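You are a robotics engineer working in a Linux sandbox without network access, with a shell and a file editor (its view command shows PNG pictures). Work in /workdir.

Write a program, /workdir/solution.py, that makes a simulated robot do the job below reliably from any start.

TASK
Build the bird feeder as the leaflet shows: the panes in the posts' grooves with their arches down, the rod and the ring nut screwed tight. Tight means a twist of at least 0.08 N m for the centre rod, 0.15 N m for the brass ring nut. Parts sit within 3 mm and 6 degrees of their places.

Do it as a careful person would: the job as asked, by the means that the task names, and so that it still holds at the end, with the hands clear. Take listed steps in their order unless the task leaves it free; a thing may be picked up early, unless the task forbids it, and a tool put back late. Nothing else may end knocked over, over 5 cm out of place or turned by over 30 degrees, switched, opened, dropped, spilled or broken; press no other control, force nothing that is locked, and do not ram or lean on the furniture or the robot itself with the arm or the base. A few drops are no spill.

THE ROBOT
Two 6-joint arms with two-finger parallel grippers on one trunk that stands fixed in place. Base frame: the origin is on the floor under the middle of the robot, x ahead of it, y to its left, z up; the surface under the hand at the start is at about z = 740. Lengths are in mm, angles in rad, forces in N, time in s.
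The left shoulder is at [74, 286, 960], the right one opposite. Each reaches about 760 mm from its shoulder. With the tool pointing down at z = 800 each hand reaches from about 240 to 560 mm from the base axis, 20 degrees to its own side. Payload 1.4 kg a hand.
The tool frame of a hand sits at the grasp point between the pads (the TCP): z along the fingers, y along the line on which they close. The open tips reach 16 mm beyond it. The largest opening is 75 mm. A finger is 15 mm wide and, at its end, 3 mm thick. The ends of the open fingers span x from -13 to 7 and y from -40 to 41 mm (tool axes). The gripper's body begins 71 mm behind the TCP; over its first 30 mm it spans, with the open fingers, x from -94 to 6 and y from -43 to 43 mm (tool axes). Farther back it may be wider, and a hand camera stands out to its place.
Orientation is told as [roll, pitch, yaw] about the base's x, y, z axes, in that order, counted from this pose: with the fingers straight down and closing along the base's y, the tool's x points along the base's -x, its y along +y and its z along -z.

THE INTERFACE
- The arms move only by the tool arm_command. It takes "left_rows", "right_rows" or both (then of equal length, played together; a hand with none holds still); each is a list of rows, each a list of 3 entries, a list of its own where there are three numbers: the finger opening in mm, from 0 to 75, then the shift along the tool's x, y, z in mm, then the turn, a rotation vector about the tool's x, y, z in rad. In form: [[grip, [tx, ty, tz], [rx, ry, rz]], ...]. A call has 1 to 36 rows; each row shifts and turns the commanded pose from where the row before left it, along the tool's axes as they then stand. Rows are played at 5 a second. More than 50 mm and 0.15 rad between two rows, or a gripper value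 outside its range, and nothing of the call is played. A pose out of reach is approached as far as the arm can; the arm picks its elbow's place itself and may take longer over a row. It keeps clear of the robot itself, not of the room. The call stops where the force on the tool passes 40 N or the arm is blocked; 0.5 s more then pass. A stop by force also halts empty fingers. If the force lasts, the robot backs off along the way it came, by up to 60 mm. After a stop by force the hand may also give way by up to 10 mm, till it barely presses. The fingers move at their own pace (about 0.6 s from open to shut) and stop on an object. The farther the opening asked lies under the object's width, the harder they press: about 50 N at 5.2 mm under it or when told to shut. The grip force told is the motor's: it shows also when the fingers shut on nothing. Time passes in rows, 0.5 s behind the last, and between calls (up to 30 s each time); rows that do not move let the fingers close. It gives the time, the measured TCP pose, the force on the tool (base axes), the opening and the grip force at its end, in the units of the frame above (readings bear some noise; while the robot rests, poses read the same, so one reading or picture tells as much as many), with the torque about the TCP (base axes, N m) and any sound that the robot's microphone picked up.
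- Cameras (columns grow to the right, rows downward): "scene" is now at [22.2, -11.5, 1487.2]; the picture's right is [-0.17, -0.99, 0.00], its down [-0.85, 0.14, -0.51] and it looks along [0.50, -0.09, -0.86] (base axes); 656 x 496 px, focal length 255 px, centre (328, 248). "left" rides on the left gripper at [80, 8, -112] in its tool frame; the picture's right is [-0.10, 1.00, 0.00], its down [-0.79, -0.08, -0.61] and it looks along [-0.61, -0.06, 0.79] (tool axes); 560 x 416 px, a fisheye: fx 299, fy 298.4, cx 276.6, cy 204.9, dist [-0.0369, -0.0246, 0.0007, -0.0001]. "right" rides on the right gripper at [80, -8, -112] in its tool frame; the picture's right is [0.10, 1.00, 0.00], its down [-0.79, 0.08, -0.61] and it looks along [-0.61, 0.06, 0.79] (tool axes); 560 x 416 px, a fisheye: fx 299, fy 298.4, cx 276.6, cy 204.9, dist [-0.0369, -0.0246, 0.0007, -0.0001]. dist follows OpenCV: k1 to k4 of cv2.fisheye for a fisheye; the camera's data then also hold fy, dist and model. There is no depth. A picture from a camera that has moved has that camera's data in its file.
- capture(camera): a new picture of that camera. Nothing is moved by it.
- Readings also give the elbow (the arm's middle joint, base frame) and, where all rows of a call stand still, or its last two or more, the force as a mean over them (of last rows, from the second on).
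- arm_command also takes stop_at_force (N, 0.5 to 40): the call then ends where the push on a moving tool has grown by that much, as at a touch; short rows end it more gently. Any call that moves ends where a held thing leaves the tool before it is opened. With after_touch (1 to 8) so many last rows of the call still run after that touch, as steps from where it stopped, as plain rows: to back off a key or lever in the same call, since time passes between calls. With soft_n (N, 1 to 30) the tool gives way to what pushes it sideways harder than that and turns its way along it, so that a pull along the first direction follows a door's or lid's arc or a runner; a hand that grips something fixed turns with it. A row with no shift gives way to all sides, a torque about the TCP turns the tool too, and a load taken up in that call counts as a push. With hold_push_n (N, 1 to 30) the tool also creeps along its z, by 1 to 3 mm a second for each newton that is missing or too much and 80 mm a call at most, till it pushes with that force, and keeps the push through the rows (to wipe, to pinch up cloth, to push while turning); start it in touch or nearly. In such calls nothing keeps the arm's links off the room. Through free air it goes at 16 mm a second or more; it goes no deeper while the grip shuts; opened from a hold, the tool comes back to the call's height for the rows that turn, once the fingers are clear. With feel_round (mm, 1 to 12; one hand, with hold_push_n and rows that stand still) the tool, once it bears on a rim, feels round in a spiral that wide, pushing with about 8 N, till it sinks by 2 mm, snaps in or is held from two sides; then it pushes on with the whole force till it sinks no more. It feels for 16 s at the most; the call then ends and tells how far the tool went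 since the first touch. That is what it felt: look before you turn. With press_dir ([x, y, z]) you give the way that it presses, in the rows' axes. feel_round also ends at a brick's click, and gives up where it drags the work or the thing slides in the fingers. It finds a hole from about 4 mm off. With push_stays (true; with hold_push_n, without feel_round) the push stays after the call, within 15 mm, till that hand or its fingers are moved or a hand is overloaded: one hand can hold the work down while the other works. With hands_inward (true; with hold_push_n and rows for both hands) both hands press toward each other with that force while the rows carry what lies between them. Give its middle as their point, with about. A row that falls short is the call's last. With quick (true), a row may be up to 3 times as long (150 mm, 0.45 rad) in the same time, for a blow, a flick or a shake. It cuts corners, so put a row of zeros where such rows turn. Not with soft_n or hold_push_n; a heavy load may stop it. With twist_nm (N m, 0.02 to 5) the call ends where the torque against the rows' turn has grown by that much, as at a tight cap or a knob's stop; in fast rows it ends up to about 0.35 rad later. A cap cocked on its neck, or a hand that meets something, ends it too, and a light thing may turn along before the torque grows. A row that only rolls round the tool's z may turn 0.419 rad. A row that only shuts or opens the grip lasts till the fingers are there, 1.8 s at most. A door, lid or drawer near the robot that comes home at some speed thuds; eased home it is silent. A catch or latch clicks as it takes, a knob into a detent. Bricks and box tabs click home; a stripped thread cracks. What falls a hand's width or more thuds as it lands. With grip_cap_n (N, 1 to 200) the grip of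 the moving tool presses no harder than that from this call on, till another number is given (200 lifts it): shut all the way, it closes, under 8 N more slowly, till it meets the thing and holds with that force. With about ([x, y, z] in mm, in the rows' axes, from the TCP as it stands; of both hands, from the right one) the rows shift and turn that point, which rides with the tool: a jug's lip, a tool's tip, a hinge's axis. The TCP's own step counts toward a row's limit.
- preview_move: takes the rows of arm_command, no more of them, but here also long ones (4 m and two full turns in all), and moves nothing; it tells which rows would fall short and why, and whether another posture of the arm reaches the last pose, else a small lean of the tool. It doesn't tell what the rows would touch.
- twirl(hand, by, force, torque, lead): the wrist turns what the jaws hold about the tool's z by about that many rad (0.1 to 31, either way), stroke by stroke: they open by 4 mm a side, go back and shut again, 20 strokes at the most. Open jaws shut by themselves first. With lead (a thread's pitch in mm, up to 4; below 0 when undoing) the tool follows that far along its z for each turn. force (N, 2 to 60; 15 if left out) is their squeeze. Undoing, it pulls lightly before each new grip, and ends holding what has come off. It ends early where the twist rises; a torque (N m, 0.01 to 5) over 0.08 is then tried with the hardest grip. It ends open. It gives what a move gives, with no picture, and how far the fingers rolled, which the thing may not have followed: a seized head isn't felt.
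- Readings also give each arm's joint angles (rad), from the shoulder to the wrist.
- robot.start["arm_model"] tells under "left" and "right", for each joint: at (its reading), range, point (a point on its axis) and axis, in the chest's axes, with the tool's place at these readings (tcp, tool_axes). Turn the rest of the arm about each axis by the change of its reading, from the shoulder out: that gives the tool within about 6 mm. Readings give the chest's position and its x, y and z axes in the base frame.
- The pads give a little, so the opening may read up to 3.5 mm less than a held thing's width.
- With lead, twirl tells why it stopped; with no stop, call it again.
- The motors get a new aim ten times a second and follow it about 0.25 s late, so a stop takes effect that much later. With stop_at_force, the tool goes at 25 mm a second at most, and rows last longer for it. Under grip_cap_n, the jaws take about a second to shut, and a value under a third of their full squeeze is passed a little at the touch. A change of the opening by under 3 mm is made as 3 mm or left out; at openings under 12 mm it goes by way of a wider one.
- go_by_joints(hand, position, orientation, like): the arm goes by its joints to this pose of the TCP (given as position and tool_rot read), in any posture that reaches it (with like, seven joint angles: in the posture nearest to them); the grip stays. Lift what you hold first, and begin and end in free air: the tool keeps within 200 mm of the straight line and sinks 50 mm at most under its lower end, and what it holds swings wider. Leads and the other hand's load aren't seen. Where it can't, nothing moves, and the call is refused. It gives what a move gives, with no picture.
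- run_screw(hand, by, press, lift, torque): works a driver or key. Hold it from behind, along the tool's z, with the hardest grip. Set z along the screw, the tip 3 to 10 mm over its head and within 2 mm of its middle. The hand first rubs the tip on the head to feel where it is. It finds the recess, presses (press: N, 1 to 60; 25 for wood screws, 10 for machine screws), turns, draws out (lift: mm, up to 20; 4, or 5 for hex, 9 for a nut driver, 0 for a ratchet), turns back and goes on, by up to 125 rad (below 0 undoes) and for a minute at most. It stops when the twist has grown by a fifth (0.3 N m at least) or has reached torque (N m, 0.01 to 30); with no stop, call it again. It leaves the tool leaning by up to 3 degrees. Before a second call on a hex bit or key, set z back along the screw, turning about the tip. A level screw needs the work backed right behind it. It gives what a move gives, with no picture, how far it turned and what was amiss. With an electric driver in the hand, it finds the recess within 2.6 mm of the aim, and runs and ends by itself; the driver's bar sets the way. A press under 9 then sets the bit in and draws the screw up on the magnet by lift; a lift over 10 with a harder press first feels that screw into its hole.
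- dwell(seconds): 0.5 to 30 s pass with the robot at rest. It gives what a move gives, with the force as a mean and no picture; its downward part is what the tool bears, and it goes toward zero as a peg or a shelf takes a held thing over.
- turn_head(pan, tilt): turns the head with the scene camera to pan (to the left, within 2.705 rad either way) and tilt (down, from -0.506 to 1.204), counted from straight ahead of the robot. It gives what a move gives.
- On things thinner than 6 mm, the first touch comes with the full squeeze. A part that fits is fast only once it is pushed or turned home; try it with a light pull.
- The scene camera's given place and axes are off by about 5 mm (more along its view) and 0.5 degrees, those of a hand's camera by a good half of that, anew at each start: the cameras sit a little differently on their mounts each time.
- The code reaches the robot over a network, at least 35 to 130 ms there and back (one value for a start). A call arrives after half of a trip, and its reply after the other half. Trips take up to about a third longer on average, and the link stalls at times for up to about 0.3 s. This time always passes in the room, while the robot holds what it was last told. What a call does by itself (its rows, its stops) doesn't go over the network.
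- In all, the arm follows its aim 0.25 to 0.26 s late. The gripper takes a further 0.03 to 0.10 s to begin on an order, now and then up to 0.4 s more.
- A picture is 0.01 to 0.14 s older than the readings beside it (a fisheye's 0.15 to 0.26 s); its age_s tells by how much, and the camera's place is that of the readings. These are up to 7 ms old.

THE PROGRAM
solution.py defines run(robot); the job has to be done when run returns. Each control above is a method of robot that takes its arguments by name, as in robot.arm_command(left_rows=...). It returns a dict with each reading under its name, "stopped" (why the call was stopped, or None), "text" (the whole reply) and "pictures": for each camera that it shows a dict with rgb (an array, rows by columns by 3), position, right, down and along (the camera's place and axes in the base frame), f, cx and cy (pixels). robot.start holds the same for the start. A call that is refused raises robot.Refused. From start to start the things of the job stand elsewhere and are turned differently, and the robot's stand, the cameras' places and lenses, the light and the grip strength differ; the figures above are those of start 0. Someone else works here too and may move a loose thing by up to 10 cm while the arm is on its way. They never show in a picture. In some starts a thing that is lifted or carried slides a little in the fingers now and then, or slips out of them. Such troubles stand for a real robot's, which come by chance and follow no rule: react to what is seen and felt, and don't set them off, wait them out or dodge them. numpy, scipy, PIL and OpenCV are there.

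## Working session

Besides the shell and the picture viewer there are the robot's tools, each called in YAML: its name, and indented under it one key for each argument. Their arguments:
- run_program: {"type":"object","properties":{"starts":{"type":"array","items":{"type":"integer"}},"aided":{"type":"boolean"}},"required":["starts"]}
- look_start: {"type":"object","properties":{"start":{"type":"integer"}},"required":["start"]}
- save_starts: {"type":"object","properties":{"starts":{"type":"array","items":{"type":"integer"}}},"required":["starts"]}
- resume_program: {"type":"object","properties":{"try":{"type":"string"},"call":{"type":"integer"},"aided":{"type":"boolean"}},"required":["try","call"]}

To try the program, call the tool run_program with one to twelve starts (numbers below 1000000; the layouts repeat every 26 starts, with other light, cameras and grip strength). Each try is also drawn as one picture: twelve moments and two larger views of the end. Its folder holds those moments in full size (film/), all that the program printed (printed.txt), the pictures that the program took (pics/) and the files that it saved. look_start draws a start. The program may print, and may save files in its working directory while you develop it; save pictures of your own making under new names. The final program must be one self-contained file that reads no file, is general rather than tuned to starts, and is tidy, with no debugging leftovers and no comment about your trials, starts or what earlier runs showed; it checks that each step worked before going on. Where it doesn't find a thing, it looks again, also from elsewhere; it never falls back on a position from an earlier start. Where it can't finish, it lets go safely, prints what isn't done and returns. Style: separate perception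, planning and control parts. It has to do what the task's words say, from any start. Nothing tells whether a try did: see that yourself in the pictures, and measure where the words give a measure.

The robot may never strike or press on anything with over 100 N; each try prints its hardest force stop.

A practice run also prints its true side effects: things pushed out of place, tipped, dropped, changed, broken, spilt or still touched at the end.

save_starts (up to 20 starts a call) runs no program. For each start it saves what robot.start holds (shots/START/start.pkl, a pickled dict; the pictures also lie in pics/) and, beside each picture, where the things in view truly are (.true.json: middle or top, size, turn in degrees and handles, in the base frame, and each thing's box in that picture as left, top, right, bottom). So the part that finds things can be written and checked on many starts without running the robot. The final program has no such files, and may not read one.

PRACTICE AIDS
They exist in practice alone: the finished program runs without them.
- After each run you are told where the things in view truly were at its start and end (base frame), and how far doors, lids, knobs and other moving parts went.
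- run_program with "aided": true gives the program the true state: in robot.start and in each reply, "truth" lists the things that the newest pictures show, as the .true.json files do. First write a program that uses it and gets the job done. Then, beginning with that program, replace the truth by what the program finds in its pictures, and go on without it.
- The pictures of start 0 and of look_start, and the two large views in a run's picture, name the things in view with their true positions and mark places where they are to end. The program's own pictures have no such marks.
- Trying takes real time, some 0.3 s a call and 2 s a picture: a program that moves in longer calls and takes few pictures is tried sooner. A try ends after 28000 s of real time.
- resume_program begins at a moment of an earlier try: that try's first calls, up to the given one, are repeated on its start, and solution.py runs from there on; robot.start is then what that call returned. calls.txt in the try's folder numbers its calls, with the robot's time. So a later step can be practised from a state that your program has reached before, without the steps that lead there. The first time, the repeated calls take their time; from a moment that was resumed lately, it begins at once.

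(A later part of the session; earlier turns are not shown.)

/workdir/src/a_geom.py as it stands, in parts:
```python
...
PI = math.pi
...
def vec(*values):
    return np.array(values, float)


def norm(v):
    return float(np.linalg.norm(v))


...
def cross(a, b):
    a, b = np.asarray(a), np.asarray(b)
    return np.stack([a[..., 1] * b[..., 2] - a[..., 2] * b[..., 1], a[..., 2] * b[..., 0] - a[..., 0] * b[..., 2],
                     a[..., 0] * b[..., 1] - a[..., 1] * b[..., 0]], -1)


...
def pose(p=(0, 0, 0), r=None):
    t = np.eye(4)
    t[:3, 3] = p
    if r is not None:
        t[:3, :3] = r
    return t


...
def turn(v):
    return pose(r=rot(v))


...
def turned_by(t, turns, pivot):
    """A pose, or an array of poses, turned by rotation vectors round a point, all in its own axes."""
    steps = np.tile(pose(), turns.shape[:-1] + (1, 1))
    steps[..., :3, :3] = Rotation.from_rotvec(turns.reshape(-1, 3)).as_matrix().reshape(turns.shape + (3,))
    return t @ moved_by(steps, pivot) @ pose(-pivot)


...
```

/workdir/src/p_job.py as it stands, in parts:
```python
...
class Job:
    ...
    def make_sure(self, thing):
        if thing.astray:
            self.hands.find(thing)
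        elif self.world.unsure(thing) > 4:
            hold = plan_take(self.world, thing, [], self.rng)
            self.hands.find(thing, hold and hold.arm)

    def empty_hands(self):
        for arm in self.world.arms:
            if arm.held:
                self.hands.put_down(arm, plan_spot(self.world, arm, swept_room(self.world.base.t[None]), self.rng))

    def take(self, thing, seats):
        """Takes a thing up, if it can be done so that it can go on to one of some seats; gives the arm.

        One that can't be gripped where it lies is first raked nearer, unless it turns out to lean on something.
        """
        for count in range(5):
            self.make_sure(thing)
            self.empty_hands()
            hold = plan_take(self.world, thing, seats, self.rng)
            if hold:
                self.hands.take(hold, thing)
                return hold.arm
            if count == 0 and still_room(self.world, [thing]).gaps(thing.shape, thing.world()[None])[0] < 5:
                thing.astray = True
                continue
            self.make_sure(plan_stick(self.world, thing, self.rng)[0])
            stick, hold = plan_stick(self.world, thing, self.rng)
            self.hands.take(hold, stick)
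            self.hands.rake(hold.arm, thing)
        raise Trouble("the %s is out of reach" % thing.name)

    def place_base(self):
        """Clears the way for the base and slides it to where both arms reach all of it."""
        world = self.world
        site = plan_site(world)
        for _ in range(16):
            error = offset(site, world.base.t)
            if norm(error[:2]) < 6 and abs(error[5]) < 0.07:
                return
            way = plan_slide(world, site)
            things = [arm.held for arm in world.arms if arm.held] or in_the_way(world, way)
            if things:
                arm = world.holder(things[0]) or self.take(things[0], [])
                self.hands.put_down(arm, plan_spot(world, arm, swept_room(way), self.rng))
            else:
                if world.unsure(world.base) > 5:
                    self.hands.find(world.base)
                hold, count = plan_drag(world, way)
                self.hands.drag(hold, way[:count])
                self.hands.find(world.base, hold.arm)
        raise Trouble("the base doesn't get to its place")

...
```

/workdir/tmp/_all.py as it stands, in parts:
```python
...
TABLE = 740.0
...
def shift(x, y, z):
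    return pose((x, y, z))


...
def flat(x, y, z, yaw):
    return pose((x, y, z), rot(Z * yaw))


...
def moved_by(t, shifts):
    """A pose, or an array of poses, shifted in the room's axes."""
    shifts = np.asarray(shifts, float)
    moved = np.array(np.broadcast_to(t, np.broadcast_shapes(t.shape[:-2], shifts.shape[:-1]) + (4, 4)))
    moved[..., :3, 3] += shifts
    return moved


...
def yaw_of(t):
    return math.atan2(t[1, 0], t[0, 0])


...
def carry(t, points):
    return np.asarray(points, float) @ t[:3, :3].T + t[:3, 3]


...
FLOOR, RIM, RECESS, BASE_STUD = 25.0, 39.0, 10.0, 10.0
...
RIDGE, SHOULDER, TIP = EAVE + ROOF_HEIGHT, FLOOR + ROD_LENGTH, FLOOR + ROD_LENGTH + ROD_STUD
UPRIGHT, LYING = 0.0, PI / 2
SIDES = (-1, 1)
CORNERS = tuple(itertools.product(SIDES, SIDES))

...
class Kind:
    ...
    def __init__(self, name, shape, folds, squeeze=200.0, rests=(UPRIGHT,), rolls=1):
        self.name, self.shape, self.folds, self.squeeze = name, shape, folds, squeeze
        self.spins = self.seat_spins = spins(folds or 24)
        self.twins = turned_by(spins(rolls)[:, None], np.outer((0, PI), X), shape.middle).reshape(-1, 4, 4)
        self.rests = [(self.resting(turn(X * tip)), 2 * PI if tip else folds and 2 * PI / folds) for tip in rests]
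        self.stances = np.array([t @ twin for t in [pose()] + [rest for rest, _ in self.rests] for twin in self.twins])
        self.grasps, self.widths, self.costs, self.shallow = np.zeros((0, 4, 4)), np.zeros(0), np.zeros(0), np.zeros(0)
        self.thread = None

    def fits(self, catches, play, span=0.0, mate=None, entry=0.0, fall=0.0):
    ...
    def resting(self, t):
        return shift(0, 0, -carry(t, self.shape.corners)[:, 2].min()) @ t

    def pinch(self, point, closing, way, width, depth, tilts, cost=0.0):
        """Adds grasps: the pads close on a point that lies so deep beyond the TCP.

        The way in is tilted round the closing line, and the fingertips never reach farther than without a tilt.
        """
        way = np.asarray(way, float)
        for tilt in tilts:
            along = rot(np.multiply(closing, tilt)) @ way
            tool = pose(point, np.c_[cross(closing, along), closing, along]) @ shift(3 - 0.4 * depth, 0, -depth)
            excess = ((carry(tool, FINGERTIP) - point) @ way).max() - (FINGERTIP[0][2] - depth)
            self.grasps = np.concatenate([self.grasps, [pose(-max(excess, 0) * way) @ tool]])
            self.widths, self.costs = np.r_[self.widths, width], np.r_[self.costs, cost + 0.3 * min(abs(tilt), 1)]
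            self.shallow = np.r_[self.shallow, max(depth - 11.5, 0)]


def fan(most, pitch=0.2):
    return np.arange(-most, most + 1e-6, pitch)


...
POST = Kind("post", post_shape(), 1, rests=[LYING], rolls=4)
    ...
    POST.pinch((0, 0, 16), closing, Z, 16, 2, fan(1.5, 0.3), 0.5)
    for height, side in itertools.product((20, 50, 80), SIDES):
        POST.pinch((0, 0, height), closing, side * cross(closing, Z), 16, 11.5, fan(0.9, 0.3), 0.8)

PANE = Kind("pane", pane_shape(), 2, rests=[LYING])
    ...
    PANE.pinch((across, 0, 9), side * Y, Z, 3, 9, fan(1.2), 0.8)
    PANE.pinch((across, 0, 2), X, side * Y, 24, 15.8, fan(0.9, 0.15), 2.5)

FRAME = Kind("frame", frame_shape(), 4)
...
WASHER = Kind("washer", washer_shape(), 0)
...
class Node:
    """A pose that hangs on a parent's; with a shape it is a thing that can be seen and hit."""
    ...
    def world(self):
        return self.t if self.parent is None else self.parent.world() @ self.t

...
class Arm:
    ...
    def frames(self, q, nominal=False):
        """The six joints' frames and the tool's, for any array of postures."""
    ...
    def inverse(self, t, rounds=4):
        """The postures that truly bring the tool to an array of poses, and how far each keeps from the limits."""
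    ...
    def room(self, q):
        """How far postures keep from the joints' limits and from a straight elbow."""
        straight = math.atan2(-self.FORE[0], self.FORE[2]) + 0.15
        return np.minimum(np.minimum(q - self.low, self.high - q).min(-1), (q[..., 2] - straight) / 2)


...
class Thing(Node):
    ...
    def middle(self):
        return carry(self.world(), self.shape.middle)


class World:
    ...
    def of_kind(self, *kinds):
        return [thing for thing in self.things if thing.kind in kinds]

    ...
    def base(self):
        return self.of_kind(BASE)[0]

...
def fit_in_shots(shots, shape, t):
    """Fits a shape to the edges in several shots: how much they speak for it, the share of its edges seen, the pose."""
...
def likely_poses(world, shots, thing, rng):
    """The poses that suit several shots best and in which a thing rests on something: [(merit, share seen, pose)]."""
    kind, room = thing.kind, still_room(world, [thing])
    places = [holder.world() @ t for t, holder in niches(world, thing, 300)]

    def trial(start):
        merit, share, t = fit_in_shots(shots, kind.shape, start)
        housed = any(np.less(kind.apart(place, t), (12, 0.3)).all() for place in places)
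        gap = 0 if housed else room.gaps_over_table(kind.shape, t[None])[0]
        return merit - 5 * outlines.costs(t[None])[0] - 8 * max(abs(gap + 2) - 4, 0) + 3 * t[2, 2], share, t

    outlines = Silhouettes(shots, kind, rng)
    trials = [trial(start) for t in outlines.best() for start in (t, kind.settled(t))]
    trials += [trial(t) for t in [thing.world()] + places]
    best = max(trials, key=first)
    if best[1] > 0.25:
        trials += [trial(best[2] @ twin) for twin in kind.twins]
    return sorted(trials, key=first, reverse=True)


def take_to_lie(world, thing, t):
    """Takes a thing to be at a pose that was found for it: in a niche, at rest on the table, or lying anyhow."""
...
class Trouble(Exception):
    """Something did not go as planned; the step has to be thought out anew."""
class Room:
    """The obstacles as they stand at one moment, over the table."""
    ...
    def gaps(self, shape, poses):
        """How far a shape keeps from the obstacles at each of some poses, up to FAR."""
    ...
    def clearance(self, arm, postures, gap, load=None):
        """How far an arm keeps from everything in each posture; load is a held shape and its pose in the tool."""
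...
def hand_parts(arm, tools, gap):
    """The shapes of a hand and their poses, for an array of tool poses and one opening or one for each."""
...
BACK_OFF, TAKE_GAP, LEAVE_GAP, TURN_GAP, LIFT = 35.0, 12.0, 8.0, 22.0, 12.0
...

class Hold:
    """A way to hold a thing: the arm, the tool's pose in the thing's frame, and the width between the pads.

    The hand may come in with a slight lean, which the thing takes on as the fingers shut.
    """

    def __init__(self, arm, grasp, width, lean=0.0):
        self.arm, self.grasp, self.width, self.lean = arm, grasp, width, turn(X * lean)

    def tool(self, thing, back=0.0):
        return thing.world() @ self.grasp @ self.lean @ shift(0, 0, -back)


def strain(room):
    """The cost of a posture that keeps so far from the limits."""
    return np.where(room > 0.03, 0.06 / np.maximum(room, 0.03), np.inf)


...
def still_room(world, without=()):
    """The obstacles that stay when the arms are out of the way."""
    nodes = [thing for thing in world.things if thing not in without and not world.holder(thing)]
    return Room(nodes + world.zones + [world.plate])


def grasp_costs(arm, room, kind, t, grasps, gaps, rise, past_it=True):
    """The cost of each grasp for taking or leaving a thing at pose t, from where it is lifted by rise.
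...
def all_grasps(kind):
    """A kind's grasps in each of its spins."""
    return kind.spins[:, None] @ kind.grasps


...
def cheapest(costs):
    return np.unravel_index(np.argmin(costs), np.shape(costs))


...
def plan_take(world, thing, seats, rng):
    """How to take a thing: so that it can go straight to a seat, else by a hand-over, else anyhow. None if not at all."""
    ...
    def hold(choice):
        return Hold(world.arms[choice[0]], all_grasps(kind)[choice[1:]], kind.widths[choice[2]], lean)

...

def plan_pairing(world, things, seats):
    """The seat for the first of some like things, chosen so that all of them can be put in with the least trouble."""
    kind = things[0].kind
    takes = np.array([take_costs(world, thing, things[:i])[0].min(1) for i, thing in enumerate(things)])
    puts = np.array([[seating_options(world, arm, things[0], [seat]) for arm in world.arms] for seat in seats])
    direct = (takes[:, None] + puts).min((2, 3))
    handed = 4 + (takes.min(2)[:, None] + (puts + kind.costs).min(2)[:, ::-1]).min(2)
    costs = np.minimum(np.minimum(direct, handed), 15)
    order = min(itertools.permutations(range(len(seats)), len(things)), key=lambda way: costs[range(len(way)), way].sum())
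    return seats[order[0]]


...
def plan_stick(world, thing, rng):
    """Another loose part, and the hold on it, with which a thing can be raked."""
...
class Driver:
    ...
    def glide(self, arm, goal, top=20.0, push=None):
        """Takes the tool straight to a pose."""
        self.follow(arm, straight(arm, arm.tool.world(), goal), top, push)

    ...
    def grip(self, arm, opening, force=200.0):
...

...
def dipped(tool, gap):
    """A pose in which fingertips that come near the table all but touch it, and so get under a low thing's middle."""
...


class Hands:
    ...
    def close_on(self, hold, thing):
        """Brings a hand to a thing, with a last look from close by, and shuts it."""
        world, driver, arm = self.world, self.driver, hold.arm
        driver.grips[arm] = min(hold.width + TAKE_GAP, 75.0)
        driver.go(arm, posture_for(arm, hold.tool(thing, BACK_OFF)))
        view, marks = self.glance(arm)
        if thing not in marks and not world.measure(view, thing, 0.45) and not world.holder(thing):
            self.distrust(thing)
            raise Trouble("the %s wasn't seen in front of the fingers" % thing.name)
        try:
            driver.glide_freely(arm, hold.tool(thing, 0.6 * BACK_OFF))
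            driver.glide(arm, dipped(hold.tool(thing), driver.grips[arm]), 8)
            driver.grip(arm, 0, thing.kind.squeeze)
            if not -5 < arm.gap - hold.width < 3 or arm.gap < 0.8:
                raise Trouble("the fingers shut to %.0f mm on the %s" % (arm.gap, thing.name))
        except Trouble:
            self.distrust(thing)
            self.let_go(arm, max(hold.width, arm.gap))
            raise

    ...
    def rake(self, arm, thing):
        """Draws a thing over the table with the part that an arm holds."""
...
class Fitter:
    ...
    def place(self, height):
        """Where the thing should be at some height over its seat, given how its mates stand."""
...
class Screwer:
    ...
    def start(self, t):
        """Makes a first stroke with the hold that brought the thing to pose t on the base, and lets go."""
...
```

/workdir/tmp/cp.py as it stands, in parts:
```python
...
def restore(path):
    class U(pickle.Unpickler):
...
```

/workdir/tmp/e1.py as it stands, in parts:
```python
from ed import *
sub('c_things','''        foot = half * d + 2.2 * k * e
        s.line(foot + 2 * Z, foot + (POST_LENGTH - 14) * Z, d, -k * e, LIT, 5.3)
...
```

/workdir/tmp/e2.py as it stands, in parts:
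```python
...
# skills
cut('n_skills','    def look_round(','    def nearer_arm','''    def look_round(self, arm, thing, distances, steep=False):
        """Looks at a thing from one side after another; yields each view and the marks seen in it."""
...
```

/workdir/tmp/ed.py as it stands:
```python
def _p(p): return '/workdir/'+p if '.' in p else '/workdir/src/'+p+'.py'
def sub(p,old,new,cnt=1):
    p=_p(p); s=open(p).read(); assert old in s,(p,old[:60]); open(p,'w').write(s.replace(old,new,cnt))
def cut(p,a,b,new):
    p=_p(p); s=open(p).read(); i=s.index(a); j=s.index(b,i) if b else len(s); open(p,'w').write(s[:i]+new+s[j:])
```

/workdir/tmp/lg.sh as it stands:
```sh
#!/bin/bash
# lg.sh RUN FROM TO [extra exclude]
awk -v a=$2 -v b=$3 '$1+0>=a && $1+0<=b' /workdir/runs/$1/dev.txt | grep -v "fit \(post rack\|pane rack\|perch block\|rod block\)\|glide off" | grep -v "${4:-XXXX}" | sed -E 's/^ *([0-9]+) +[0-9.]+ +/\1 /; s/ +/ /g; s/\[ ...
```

View /workdir/tmp/o.png

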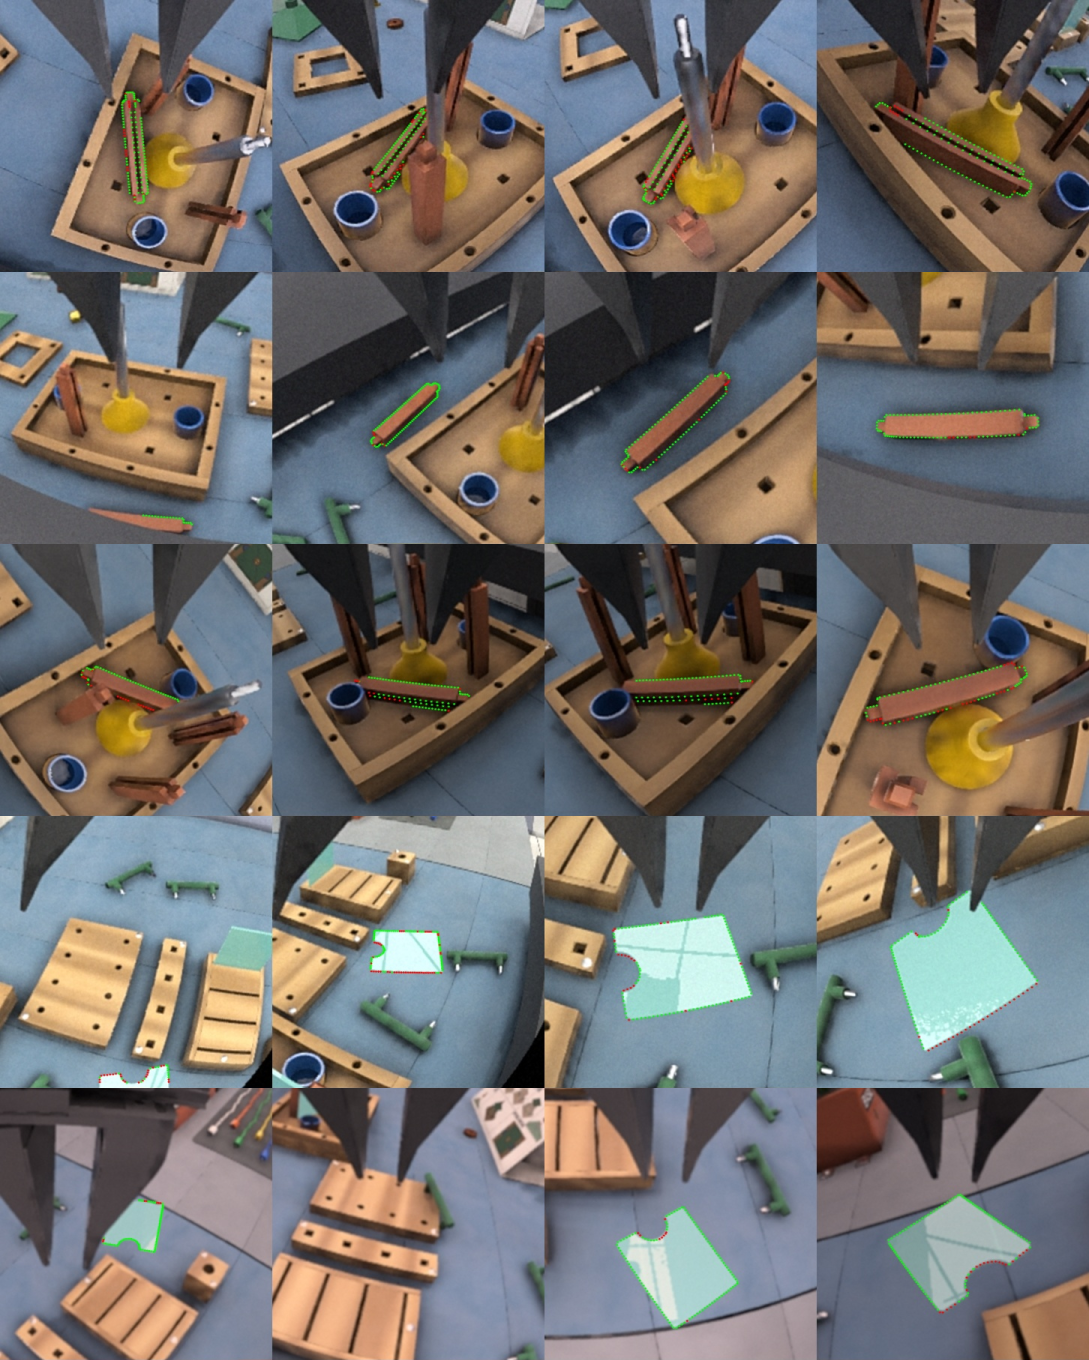

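```bash
cd /workdir/tmp; cat > g1.py <<'EOF'
from cp import *
def last(run,tag='failed'):
    c=[l.split()[0] for l in open(f'/workdir/runs/{run}/dev.txt') if 'CHECKPOINT '+tag in l][-1]
    job=restore(f'{run}/cp{int(c):04d}.pkl')
    for t in job.world.things: t.shape=t.kind.shape
    return job
def odd(W,kind): return [t for t in W.of_kind(kind) if t.seat is None and t.parent is None][0]
def diag(W,th,gap=TAKE_GAP):
    kind=th.kind; room=still_room(W,[th]); t=th.world(); G=all_grasps(kind).reshape(-1,4,4); w=np.tile(kind.widths,len(kind.spins))
    print(th.name,th.middle().round(1),t[2,:3].round(2),'depth',th.depth)
    for arm in W.arms:
        tools=t@G; q,m=arm.inverse([tools,tools@shift(0,0,-BACK_OFF),moved_by(tools,(th.depth+LIFT)*Z)],1); ok=np.flatnonzero(m.min(0)>.03)
        if not len(ok): print(' ',arm.name,'unreachable',m.min(0).max().round(2)); continue
        c=np.array([Room(room.nodes+[Node(t,None,kind.shape)]*(i<2)).clearance(arm,q[i,ok],w[ok]+gap) for i in range(3)])
        for j in np.argsort(-c.min(0))[:3]:
            i=c[:,j].argmin(); fr=arm.frames(q[i,ok[j]][None]); parts=hand_parts(arm,fr[6],w[ok[j]]+gap)+[(arm.joints[k].shape,fr[k]) for k in(1,2,3)]
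            worst=min([(Room([n]).gaps(*p)[0],n.name,k) for n in room.nodes+[th] for k,p in enumerate(parts)])
            print(' ',arm.name,len(ok),G[ok[j]][:3,3].round(),tools[ok[j]][:3,2].round(2),c[:,j].round(1),'%.1f %s part%d'%worst)
if __name__=='__main__':
  for s,k in((0,PANE),(14,PANE),(1,POST),(2,POST),(3,POST)):
    W=last(f'028_start{s}').world; diag(W,odd(W,k))
EOF
OMP_NUM_THREADS=1 python3 g1.py
```

```text
pane [ 322.7 -254.3  741.8] [-0.03  1.    0.  ] depth 0.0
  left 158 [-34.   0.  70.] [-0.37 -0.93 -0.02] [-40.4 -39.8 -28.4] -21.5 base part5
  left 158 [-34.   0.  55.] [-0.37 -0.93 -0.02] [-40.5 -39.9 -28.5] -21.4 base part5
  left 158 [-34.   0.  40.] [-0.37 -0.93 -0.02] [-40.5 -39.9 -28.5] -21.5 base part5
  right 140 [-28.  17.   6.] [ 0.39  0.2  -0.9 ] [ 0.3 25.  12.3] 4.5 pane part2
  right 140 [-28.  17.   3.] [ 0.26  0.14 -0.96] [ 0.3 25.  12.3] 4.5 pane part2
  right 140 [-28.  17.   1.] [ 0.12  0.08 -0.99] [ 0.3 25.  12.3] 4.5 pane part2
pane [ 512.  -439.4  741. ] [-0.02  1.    0.01] depth 0.0
  left unreachable -0.08
  right 31 [-28.  16.   8.] [-0.07  0.13 -0.99] [-2.2 -1.6  3.3] 1.7 pane part2
  right 31 [-28.  16.   5.] [-0.01 -0.01 -1.  ] [-2.4  6.6  1.4] 1.3 rod block part3
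  right 31 [-28.  17.   3.] [ 0.04 -0.15 -0.99] [-2.5  4.  -0.5] -1.1 rod block part3
post [325.9 145.6 773.2] [ 1.   -0.02 -0.  ] depth 4
  left 52 [12.  0. 18.] [-0.01  0.02 -1.  ] [-4.1 -4.3 -4.1] -4.3 rod part2
  left 52 [13.  0. 18.] [ 0.26  0.14 -0.96] [-4.9 -4.8 -6.9] -6.9 rod part0
  left 52 [12.  0. 15.] [ 0.26  0.14 -0.96] [-7.  -6.6  0.3] -7.0 plate part0
  right 19 [11.  0. 72.] [ 0.71  0.33 -0.62] [-6.6 -4.8 -6.6] -6.6 rod part0
  right 19 [13.  0. 18.] [ 0.26  0.14 -0.96] [-6.9 -4.8 -6.9] -6.9 rod part0
  right 19 [13.  0. 48.] [ 0.26  0.14 -0.96] [-7.  -7.5 -6. ] -7.5 rod part0
post [203.1 -54.8 749.5] [-0.11 -0.99  0.  ] depth 0
  left 21 [ 0. -2. 82.] [ 0.08  0.18 -0.98] [-19.1 -19.  -16.5] -19.1 plate part0
  left 21 [  0. -12.  82.] [ 0.11  0.02 -0.99] [-19.9 -15.3 -18.9] -19.9 plate part0
  left 21 [  0. -12.  55.] [ 0.06  0.31 -0.95] [-20.3 -16.8 -20.3] -20.3 plate part0
  right 26 [  0. -13.  82.] [ 0.06  0.31 -0.95] [-27.4 -15.  -21.5] -27.4 plate part0
  right 26 [ 0. -1. 87.] [ 0.04  0.37 -0.93] [-27.5 -17.5 -24.2] -27.5 plate part0
  right 26 [  0. -13.  25.] [-0.    0.57 -0.82] [-28.8 -20.6 -25.2] -28.8 plate part0
post [357.5  26.6 773.4] [-1.   -0.01 -0.  ] depth 28
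  left 18 [-12.   0.  22.] [-0.01 -0.   -1.  ] [-5.7 -6.6 -6.4] -6.6 rod part0
  left 18 [-13.   0.  45.] [ 0.33 -0.46 -0.83] [-5.2 -4.2 -6.6] -6.6 rod part0
  left 18 [-13.   0.  18.] [ 0.17 -0.24 -0.96] [-4.8 -7.3 -7.2] -7.3 rod part0
  right 63 [-12.   0.  45.] [ 0.17 -0.24 -0.96] [-5.3 -1.   0. ] -5.3 post part0
  right 63 [-12.   0.  18.] [-0.01 -0.   -1.  ] [-5.4  1.6  1.3] -5.4 post part0
  right 63 [-9.  0. 53.] [-0.22  0.29 -0.93] [-3.9 -5.  -6.5] -6.5 rod part0
```

```bash
cd /workdir/tmp; sed -n 95,108p ../src/a_geom.py; cat > e4.py <<'EOF'
from ed import *
sub('c_things','''    PANE.pinch((across, 0, 2), X, side * Y, 24, 15.8, fan(0.9, 0.15), 2.5)
''','''    PANE.pinch((across, 0, 2), X, side * Y, 24, 10, fan(0.9, 0.15), 2.0)
    PANE.pinch((across, 0, 2), X, side * Y, 24, SKIMMING, fan(0.9, 0.15), 2.5)
''')
sub('c_things','''UPRIGHT, LYING = 0.0, PI / 2
''','''UPRIGHT, LYING = 0.0, PI / 2
SKIMMING = 17.0
''')
sub('c_things','''    for height, side in itertools.product((20, 50, 80), SIDES):
        POST.pinch((0, 0, height), closing, side * cross(closing, Z), 16, 11.5, fan(0.9, 0.3), 0.8)
''','''    for height, side in itertools.product((4, 20, 35, 50, 65, 80, 96), SIDES):
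        POST.pinch((0, 0, height), closing, side * cross(closing, Z), 16, 11.5, fan(0.9, 0.3), 0.8 + (abs(height - 50) > 40))
''')
sub('c_things','''        The way in is tilted round the closing line, and the fingertips never reach farther than without a tilt.
''','''        The way in is tilted round the closing line, and the fingertips never reach farther than without a tilt.
        At the depth SKIMMING they are planned to stop short of the point, and then go on till they meet what it lies on.
''')
cut('j_grasp','class Hold:','def strain','''class Hold:
    """A way to hold a thing: the arm, the tool's pose in the thing's frame, and the width between the pads.

    The hand may come in with a slight lean, which the thing takes on as the fingers shut, and may at last press down
    by some mm. A rough hold is askew, and only serves to get a thing out of a tight place.
    """

    def __init__(self, arm, grasp, width, lean=0.0, press=0.0, rough=False):
        self.arm, self.grasp, self.width, self.lean, self.press, self.rough = arm, grasp, width, turn(X * lean), press, rough

    def tool(self, thing, back=0.0):
        return thing.world() @ self.grasp @ self.lean @ shift(0, 0, -back)


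''')
sub('c_things','''            self.shallow = np.r_[self.shallow, max(depth - 11.5, 0)]
''','''            self.shallow = np.r_[self.shallow, max(depth - 11.5, 0)]
            self.presses = np.r_[self.presses, 4.5 * (depth == SKIMMING)]
''')
sub('c_things','''        self.grasps, self.widths, self.costs, self.shallow = np.zeros((0, 4, 4)), np.zeros(0), np.zeros(0), np.zeros(0)
        self.thread = None
''','''        self.widths = self.costs = self.shallow = self.presses = np.zeros(0)
        self.grasps, self.thread = np.zeros((0, 4, 4)), None
''')
sub('j_grasp','kind.widths[choice[2]], lean)','kind.widths[choice[2]], lean, kind.presses[choice[2]])')
sub('j_grasp','def plan_pairing','''def plan_rough_take(world, thing, rng):
    """A rough hold on a thing that lies within easy reach but where none of its grasps has room; or None."""
    kind, t, room, count = thing.kind, thing.world(), still_room(world, [thing]), 30000
    index, changes = rng.integers(len(kind.grasps), size=count), rng.uniform(-1, 1, (count, 4))
    askew = turned_by(pose(), changes[:, :3] * (0.55, 0.15, 0.45), vec(1, 0, 13))
    grasps = rng.choice(kind.spins, count) @ kind.grasps[index] @ moved_by(askew, np.outer(1.5 * changes[:, 3] - 1, Z))
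    rows = np.flatnonzero((t @ grasps)[:, 2, 2] < -0.4)[:5000]
    costs = kind.costs[index[rows]] + np.linalg.norm(changes[rows, :3] * (2, 0, 2), axis=1) - 0.5 * changes[rows, 3]
    costs = [costs + grasp_costs(arm, room, kind, t, grasps[rows], kind.widths[index[rows]] + TAKE_GAP, thing.depth + LIFT)
             + (np.inf if norm((thing.middle() - arm.foot)[:2]) > 600 else 0) for arm in world.arms]
    if not np.isfinite(costs).any():
        return None
    arm, row = cheapest(costs)
    i = index[rows[row]]
    return Hold(world.arms[arm], grasps[rows[row]], kind.widths[i], press=kind.presses[i], rough=True)


def plan_pairing''')
sub('n_skills','''            driver.glide(arm, dipped(hold.tool(thing), driver.grips[arm]), 8)
            driver.grip(arm, 0, thing.kind.squeeze)
            if not -5 < arm.gap - hold.width < 3 or arm.gap < 0.8:''','''            tool = hold.tool(thing)
            driver.glide(arm, moved_by(tool, -hold.press * Z) if hold.press else dipped(tool, driver.grips[arm]), 8)
            driver.grip(arm, 0, thing.kind.squeeze)
            if not -5 < arm.gap - hold.width < (10 if hold.rough else 3) or arm.gap < 0.8:''')
cut('p_job','''        One that can't be gripped where it lies''','    def place_base','''        One that can't be gripped so where it lies is looked at anew if it may lean on something, and is then moved:
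        by a rough hold out of a tight place, or with a rake from afar.
        """
        world, hands = self.world, self.hands
        for count in range(5):
            self.make_sure(thing)
            self.empty_hands()
            hold = plan_take(world, thing, seats, self.rng)
            if hold:
                hands.take(hold, thing)
                return hold.arm
            if count == 0 and thing.depth == 0 and still_room(world, [thing]).gaps(thing.shape, thing.world()[None])[0] < 3:
                thing.astray = True
            elif hold := plan_rough_take(world, thing, self.rng):
                hands.take(hold, thing)
                self.empty_hands()
                thing.astray = True
            else:
                self.make_sure(plan_stick(world, thing, self.rng)[0])
                stick, hold = plan_stick(world, thing, self.rng)
                hands.take(hold, stick)
                hands.rake(hold.arm, thing)
        raise Trouble("the %s is out of reach" % thing.name)

''')
EOF
python3 e4.py; cat > g2.py <<'EOF'
from g1 import *
for s,k in((0,PANE),(14,PANE),(1,POST),(2,POST),(3,POST)):
    W=last(f'028_start{s}').world; th=odd(W,k); rng=np.random.default_rng(0); t0=time.process_time()
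    h=plan_take(W,th,[],rng) or plan_rough_take(W,th,rng)
    print(s,th.name,h and (h.arm.name,h.grasp[:3,3].round(),h.grasp[:3,1].round(2),h.tool(th)[:3,2].round(2),h.rough,h.press),round(time.process_time()-t0,1))
EOF
OMP_NUM_THREADS=1 python3 g2.py
```

```text
def moved_by(t, shifts):
    """A pose, or an array of poses, shifted in the room's axes."""
    shifts = np.asarray(shifts, float)
    moved = np.array(np.broadcast_to(t, np.broadcast_shapes(t.shape[:-2], shifts.shape[:-1]) + (4, 4)))
    moved[..., :3, 3] += shifts
    return moved


def turned_by(t, turns, pivot):
    """A pose, or an array of poses, turned by rotation vectors round a point, all in its own axes."""
    steps = np.tile(pose(), turns.shape[:-1] + (1, 1))
    steps[..., :3, :3] = Rotation.from_rotvec(turns.reshape(-1, 3)).as_matrix().reshape(turns.shape + (3,))
    return t @ moved_by(steps, pivot) @ pose(-pivot)

0 pane ('right', array([-28.,  17.,  -2.]), array([-1.,  0.,  0.]), array([-0.01,  0.02, -1.  ]), False, np.float64(4.5)) 0.2
14 pane ('right', array([-28.,  19.,   9.]), array([ 0.98,  0.03, -0.2 ]), array([-0.07,  0.13, -0.99]), True, np.float64(4.5)) 0.4
1 post ('left', array([12.,  0.,  2.]), array([0., 1., 0.]), array([-0.01,  0.02, -1.  ]), False, np.float64(0.0)) 0.0
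2 post ('left', array([ -4., -12.,  82.]), array([-0.96,  0.28, -0.03]), array([-0.17, -0.  , -0.99]), True, np.float64(0.0)) 1.3
3 post ('left', array([-14.,   2.,  18.]), array([ 0.16,  0.99, -0.06]), array([ 0.06, -0.31, -0.95]), True, np.float64(0.0)) 1.6
```

```bash
cd /workdir/tmp; cat > g3.py <<'EOF'
from g1 import *
from multiprocessing import Pool
from top import topview
def one(a):
    cp,name=a; job=restore(f'026_start16/cp{cp:04d}.pkl'); W=job.world; rng=np.random.default_rng(cp)
    for t in W.things: t.shape=t.kind.shape
    th=[t for t in W.things if t.name==name and t.seat is None][0]; k=th.kind; room=still_room(W,[th]); res=[]; bad=[]
    while len(res)<40:
        p=W.base.middle()[:2]+(rng.uniform(-110,110,2) if len(res)%2 else rng.uniform((-200,-330),(200,250))); z=FLOOR*(len(res)%2)
        if p[0]<150: continue
        r=k.resting(k.rests[0][0]@k.twins[rng.integers(len(k.twins))]); t=flat(0,0,TABLE+z,rng.uniform(0,7))@r; t[:2,3]+=p-carry(t,k.shape.middle)[:2]
        if room.gaps(k.shape,moved_by(t,3*Z)[None])[0]<-.5 or (z and room.gaps(k.shape,t[None])[0]>0):
            if k is PANE and z and rng.random()<.01: res.append(' ')
            continue
        th.t=t; th.parent=None; take_to_lie(W,th,t)
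        h=plan_take(W,th,[],rng) or plan_rough_take(W,th,rng); res.append('-' if not h else 'r' if h.rough else 'c')
        if not h: bad.append((th.middle()[:2]-W.base.middle()[:2]).round().astype(int).tolist()+[round(np.degrees(yaw_of(t)))])
    return f"{name} {cp} table {''.join(res[::2])} tray {''.join(res[1::2])} {bad}"
if __name__=='__main__':
    import subprocess; print(subprocess.getoutput("grep CHECK ../runs/026_start16/dev.txt | awk '{printf \"%s %s, \",$1,$4}'"))
    for s in Pool(2).map(one,eval(sys.argv[1])): print(s)
EOF
OMP_NUM_THREADS=1 python3 g3.py "[(215,'cup'),(273,'post'),(350,'post'),(388,'pane'),(602,'perch'),(742,'washer'),(770,'nut'),(144,'cone')]" 2>&1 | tail -12
```

```text
The above exception was the direct cause of the following exception:

Traceback (most recent call last):
  File "/workdir/tmp/g3.py", line 21, in <module>
    for s in Pool(2).map(one,eval(sys.argv[1])): print(s)
             ~~~~~~~~~~~^^^^^^^^^^^^^^^^^^^^^^^
FileNotFoundError: [Errno 2] No such file or directory: '/workdir/runs/026_start16/cp0350.pkl'
```

```bash
cd /workdir/tmp; grep CHECK ../runs/026_start16/dev.txt | awk '{printf "%s %s, ",$1,$4}'; C=$(grep "CHECKPOINT post" ../runs/026_start16/dev.txt | awk 'NR==3{print $1}'); OMP_NUM_THREADS=1 python3 g3.py "[(215,'cup'),(273,'post'),($C,'post'),(388,'pane'),(602,'perch'),(742,'washer'),(770,'nut'),(144,'cone')]" 2>&1 | tail -8
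```

```text
21 step, 51 step, 144 rod, 180 cone, 215 cup, 246 cup, 273 post, 313 post, 342 post, 388 post, 420 pane, 452 pane, 488 pane, 540 pane, 569 frame, 602 perch, 628 perch, 666 perch, 708 perch, 742 roof, 770 washer, 888 nut, cup 215 table cccccc-ccccccccccccc tray cccccccccccccccccccc [[-173, -272, 134]]
post 273 table cc-cccccccrcc-cc-ccc tray cccccccccccccccccccc [[-179, -173, 19], [-174, 69, 0], [-169, 197, -176]]
post 342 table ccccc-ccccrccrccrccr tray c-cccccc-ccc-cc-cccc [[100, 28, -161], [-151, -5, -49], [-61, -14, -138], [13, -37, 138], [67, 10, 18]]
pane 388 table --cc--rr-cc-r--cc-cc tray                      [[-179, -150, 63], [-176, 163, 14], [-179, 171, 21], [-169, 137, -104], [-158, 60, 1], [-151, -221, 56], [-169, -215, 33], [-162, 110, 29], [-182, -277, -153]]
perch 602 table cccccccccccrcccccccc tray rrc--cr-cccccrrcrr-- [[52, -28, -94], [17, 14, -48], [51, -30, 96], [56, 27, -91], [-54, 30, 91]]
washer 742 table -----c-c-cc--ccc---- tray -------------------- [[92, 177, 149], [55, 72, -88], [-173, -133, 9], [-50, -74, 27], [166, -13, -50], [-51, 87, 124], [-168, -90, 146], [48, 84, 105], [-131, -81, -58], [-46, 87, -17], [42, -81, 78], [-111, 48, 130], [34, 72, 143], [43, -84, -85], [-119, 70, 136], [-45, 73, -176], [51, 85, 9], [-53, -80, -113], [-178, -61, 80], [-54, -82, -23], [-137, 170, 6], [-46, -77, -32], [52, -84, -25], [39, 86, 157], [-39, -87, -85], [128, 40, 159], [46, 70, 141], [37, -143, -168], [-44, 77, 148], [144, -3, 26], [-37, -85, 81], [-182, -263, 118], [-48, -86, 25]]
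nut 770 table cccrccccccccrccc-ccr tray ---------------c---- [[-47, -74, -48], [-33, -80, 7], [50, 76, 117], [42, 77, -43], [-35, 77, -146], [-47, 82, -2], [54, 78, 174], [40, 79, -139], [-36, -68, 118], [-105, -44, 176], [-40, 73, 75], [44, 78, 106], [-47, 86, -53], [-58, -77, 149], [-44, -83, 64], [-177, 203, -159], [43, 85, 126], [-47, 80, -116], [-41, 72, -111], [-48, 68, 91]]
cone 144 table ccccc-c-cccc-ccc-ccc tray cccccccccccccccccccc [[-164, 3, 111], [-181, -175, -56], [-173, -22, 11], [-163, -29, -8]]
```

```bash
cd /workdir/tmp; cat > e5.py <<'EOF'
from ed import *
sub('h_lost','''        merit, share, t = fit_in_shots(shots, kind.shape, start)
''','''        reverse = kind in (FRAME, WASHER) and start[2, 2] < 0
        merit, share, t = fit_in_shots(shots, kind.shape, start @ kind.twins[1] if reverse else start)
''')
sub('h_lost','''rests on something: [(merit, share seen, pose)]."""''','''rests on something: [(merit, share seen, pose)].

    The frame and the washer are the same either way up.
    """''')
EOF
python3 e5.py; cat > ev.sh <<'EOF'
#!/bin/bash
# ev.sh RUN FROM TO: events only
awk -v a=$2 -v b=$3 '$1+0>=a && $1+0<=b' /workdir/runs/$1/dev.txt | grep "DROP\|LIKELY\| take \|grip (0\|TROUBLE\|hand_over\|rake \|CHECK\|review\|put_down\| find \|approach$\|search" | grep -v File | sed -E 's/^ *([0-9]+) +[0-9.]+ +/\1 /; s/ +/ /g; s/\[ /[/g; s/\.( |\])/\1/g; s/ F .*//; s/hand_over ([a-z]+) \[[^]]*\]/hand_over \1/; s/grip \(0,[0-9.]+\)/shut/' | cut -c1-110
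EOF
chmod +x ev.sh; ./ev.sh 028_start4 584 700; ./lg.sh 028_start4 592 612 "fit base\|fit rod\|fit cone\|fit cup"; grep -B3 -A1 "out of reach$\|arm's reach" ../runs/028_start14/dev.txt | grep -v " fit" | cut -c1-140 | head -20
```

```text
584 hand_over right left[2 0 86]z[-0 0 -1]
592 shut left tcp[338.4 -10.6 1005.4] gap15.4
595 approach
615 TROUBLE the post doesn't come onto its line
616 approach
635 TROUBLE the post doesn't come onto its line
636 approach
655 TROUBLE the post doesn't come onto its line
656 approach
675 TROUBLE the post doesn't come onto its line
676 CHECKPOINT failed
676 put_down left [564.9 53.2 747.6]
592 grip (0,200.00) left tcp[338.4 -10.6 1005.4] gap15.4 F 59.4 M 0.0 -0.08 spring 0.0
592 let_go right 16.40
593 grip (24.40) right tcp[322.5 -81.1 1004.5] gap24.2 F 0.1 M 0.07 0.0 spring 0.01
595 fit post L n96 sh0.69/0.72 su0 d[-0.7 -0.6 -0.4][-4 4 4]
595 fit post L n96 sh0.69/0.72 su0 d[-0.7 -0.6 -0.4][-4 4 4]
595 approach
599 fit post L n79 sh0.79/0.77 su1 d[-0.2 0.1 -0.3][1 -2 -4]
599 fit post L n79 sh0.79/0.77 su1 d[-0.2 0.1 -0.3][1 -2 -4]
601 fit post R n56 sh0.69/0.58 su0 d[0.6 -0.1 -0.1][-0 -6 4]
601 fit post R n56 sh0.69/0.58 su0 d[0.6 -0.1 -0.1][-0 -6 4]
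601 fit+ post R n59 sh0.68/0.53 su2 d[0.6 -0.7 8.2][-6 -6 13]
601 -> None h 41.5 err[2.06 -2.18][1 -11 -1] bias[0 0 0]
601 descend 27.50
602 -> None h 29.1 err[2.86 0.52][-1 -13 -3] bias[-1 -0.3 0 ]
602 align 12.50 [0 0]
607 fit post L n68 sh0.77/0.75 su0 d[0 0.1 0.1][1 -2 1]
607 fit post L n68 sh0.77/0.75 su0 d[0 0.1 0.1][1 -2 1]
608 fit+ base R n244 sh0.65/0.63 su0 d[-0 -0.3 -0.1][0 -0 -1]
608 fit post R n45 sh0.80/0.71 su1 d[0.3 -0 0.1][-0 -1 0]
608 fit post R n45 sh0.80/0.71 su1 d[0.3 -0 0.1][-0 -1 0]
 374  860.4  install post
 374  860.4   bring post ([-45. -45.  25.])
 374  860.4    take right[ 0.  2. 86.]z[ 0. -0. -1.] post
 376  864.9     TROUBLE the right arm stopped: out of reach
 376  864.9  install post
--
 569 1288.4    -> None h 120.7 err[-41.05  44.74][143. 105.  -8.] bias[0. 0. 0.]
 569 1288.4   descend 117.50
 569 1288.4    TROUBLE out of the right arm's reach
 570 1289.6    glide off [-2.6 -3.3 -9.7] [-25.  23.   2.]
 570 1289.6  install pane
 570 1289.6   bring pane ([ 0. 45. 25.],[-45.   0.  25.],[ -0. -45.  25.],[45. -0. 25.])
 570 1289.6    hand_over right [ 0.44  0.45  1.71  0.37  0.49 -1.24] left[-35.   0.  41.]z[0.83 0.   0.56]
 572 1298.6     TROUBLE the right arm stopped: out of reach
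 572 1298.6  install pane
--
 901 1940.1      glide off [-0.1  0.4  0.7] [ 2.  5. -3.]
 902 1941.9      glide off [ 0.2 -1.1 -1.1] [ 2.  5. -7.]
 903 1943.9      glide off [0.2 0.9 0.3] [-0.  0. -4.]
 903 1943.9    TROUBLE the pane is out of reach
```

```bash
cd /workdir; ls; ls src tmp; wc -l src/*; ls runs | tail -30
```

```text
build.py
pics
runs
shots
solution.py
src
start0
tmp
src:
a_geom.py
b_shape.py
c_robot.py
c_things.py
d_vision.py
e_arm.py
f_world.py
g_find.py
h_lost.py
i_route.py
j_grasp.py
k_site.py
m_drive.py
n_skills.py
o_fit.py
p_job.py

tmp:
_all.py
a.png
an1.py
an10.py
an11.py
an12.py
an13.py
an14.py
an15.py
an16.py
an17.py
an2.py
an3.py
an4.py
an5.py
an6.py
an7.py
an8.py
an9.py
b.png
ba.py
bl.py
c.png
cache_008_start0.pkl
cache_008_start1.pkl
cache_008_start8.pkl
cal.py
cal1.pkl
cam.py
col.pkl
cp.py
d.png
dev.py
dv.py
e.png
e.py
e1.py
e2.py
e3.py
e30.py
e31.py
e32.py
e33.py
e34.py
e35.py
e36.py
e4.py
e5.py
ed.py
ev.sh
exlib.py
g1.py
g2.py
g3.py
gather.py
k1.py
k7.py
k9.py
kall.sh
kin.py
lag.py
lag2.py
lag3.py
lg.sh
lib.py
lost.py
mont.py
o.png
o1.png
o2.png
p1.py
p2.py
p3.py
p4.py
p5.py
p6.py
q1.py
q2.py
q3.py
q4.py
q5.py
q6.py
q7.py
r1.py
r2.py
r3.py
r4.py
r5.py
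rec.py
replay.py
resume.txt
s1.py
s2.py
s3.py
sheet.py
sheet0.png
sheet12.png
sheet18.png
sheet6.png
sites.py
snap.py
t1.py
t2.py
t3.py
t4.py
t5.py
t6.py
t7.py
t8.py
t9.py
top.py
x1.py
x2.py
x3.py
x4.py
x5.py
x6.py
x7.py
x8.py
x9.py
z1.py
z2.py
z3.py
zoom.py
   160 src/a_geom.py
   156 src/b_shape.py
    54 src/c_robot.py
   349 src/c_things.py
   231 src/d_vision.py
   180 src/e_arm.py
   230 src/f_world.py
   273 src/g_find.py
   185 src/h_lost.py
   216 src/i_route.py
   334 src/j_grasp.py
    71 src/k_site.py
   115 src/m_drive.py
   235 src/n_skills.py
   314 src/o_fit.py
   211 src/p_job.py
  3314 total
025_start6
025_start7
025_start8
025_start9
026_start13
026_start14
026_start15
026_start16
026_start17
026_start18
026_start19
026_start28
026_start29
026_start36
026_start37
026_start38
027_start1
027_start2
027_start3
027_start4
027_start5
027_start6
028_start0
028_start1
028_start14
028_start2
028_start3
028_start4
028_start5
028_start6
```

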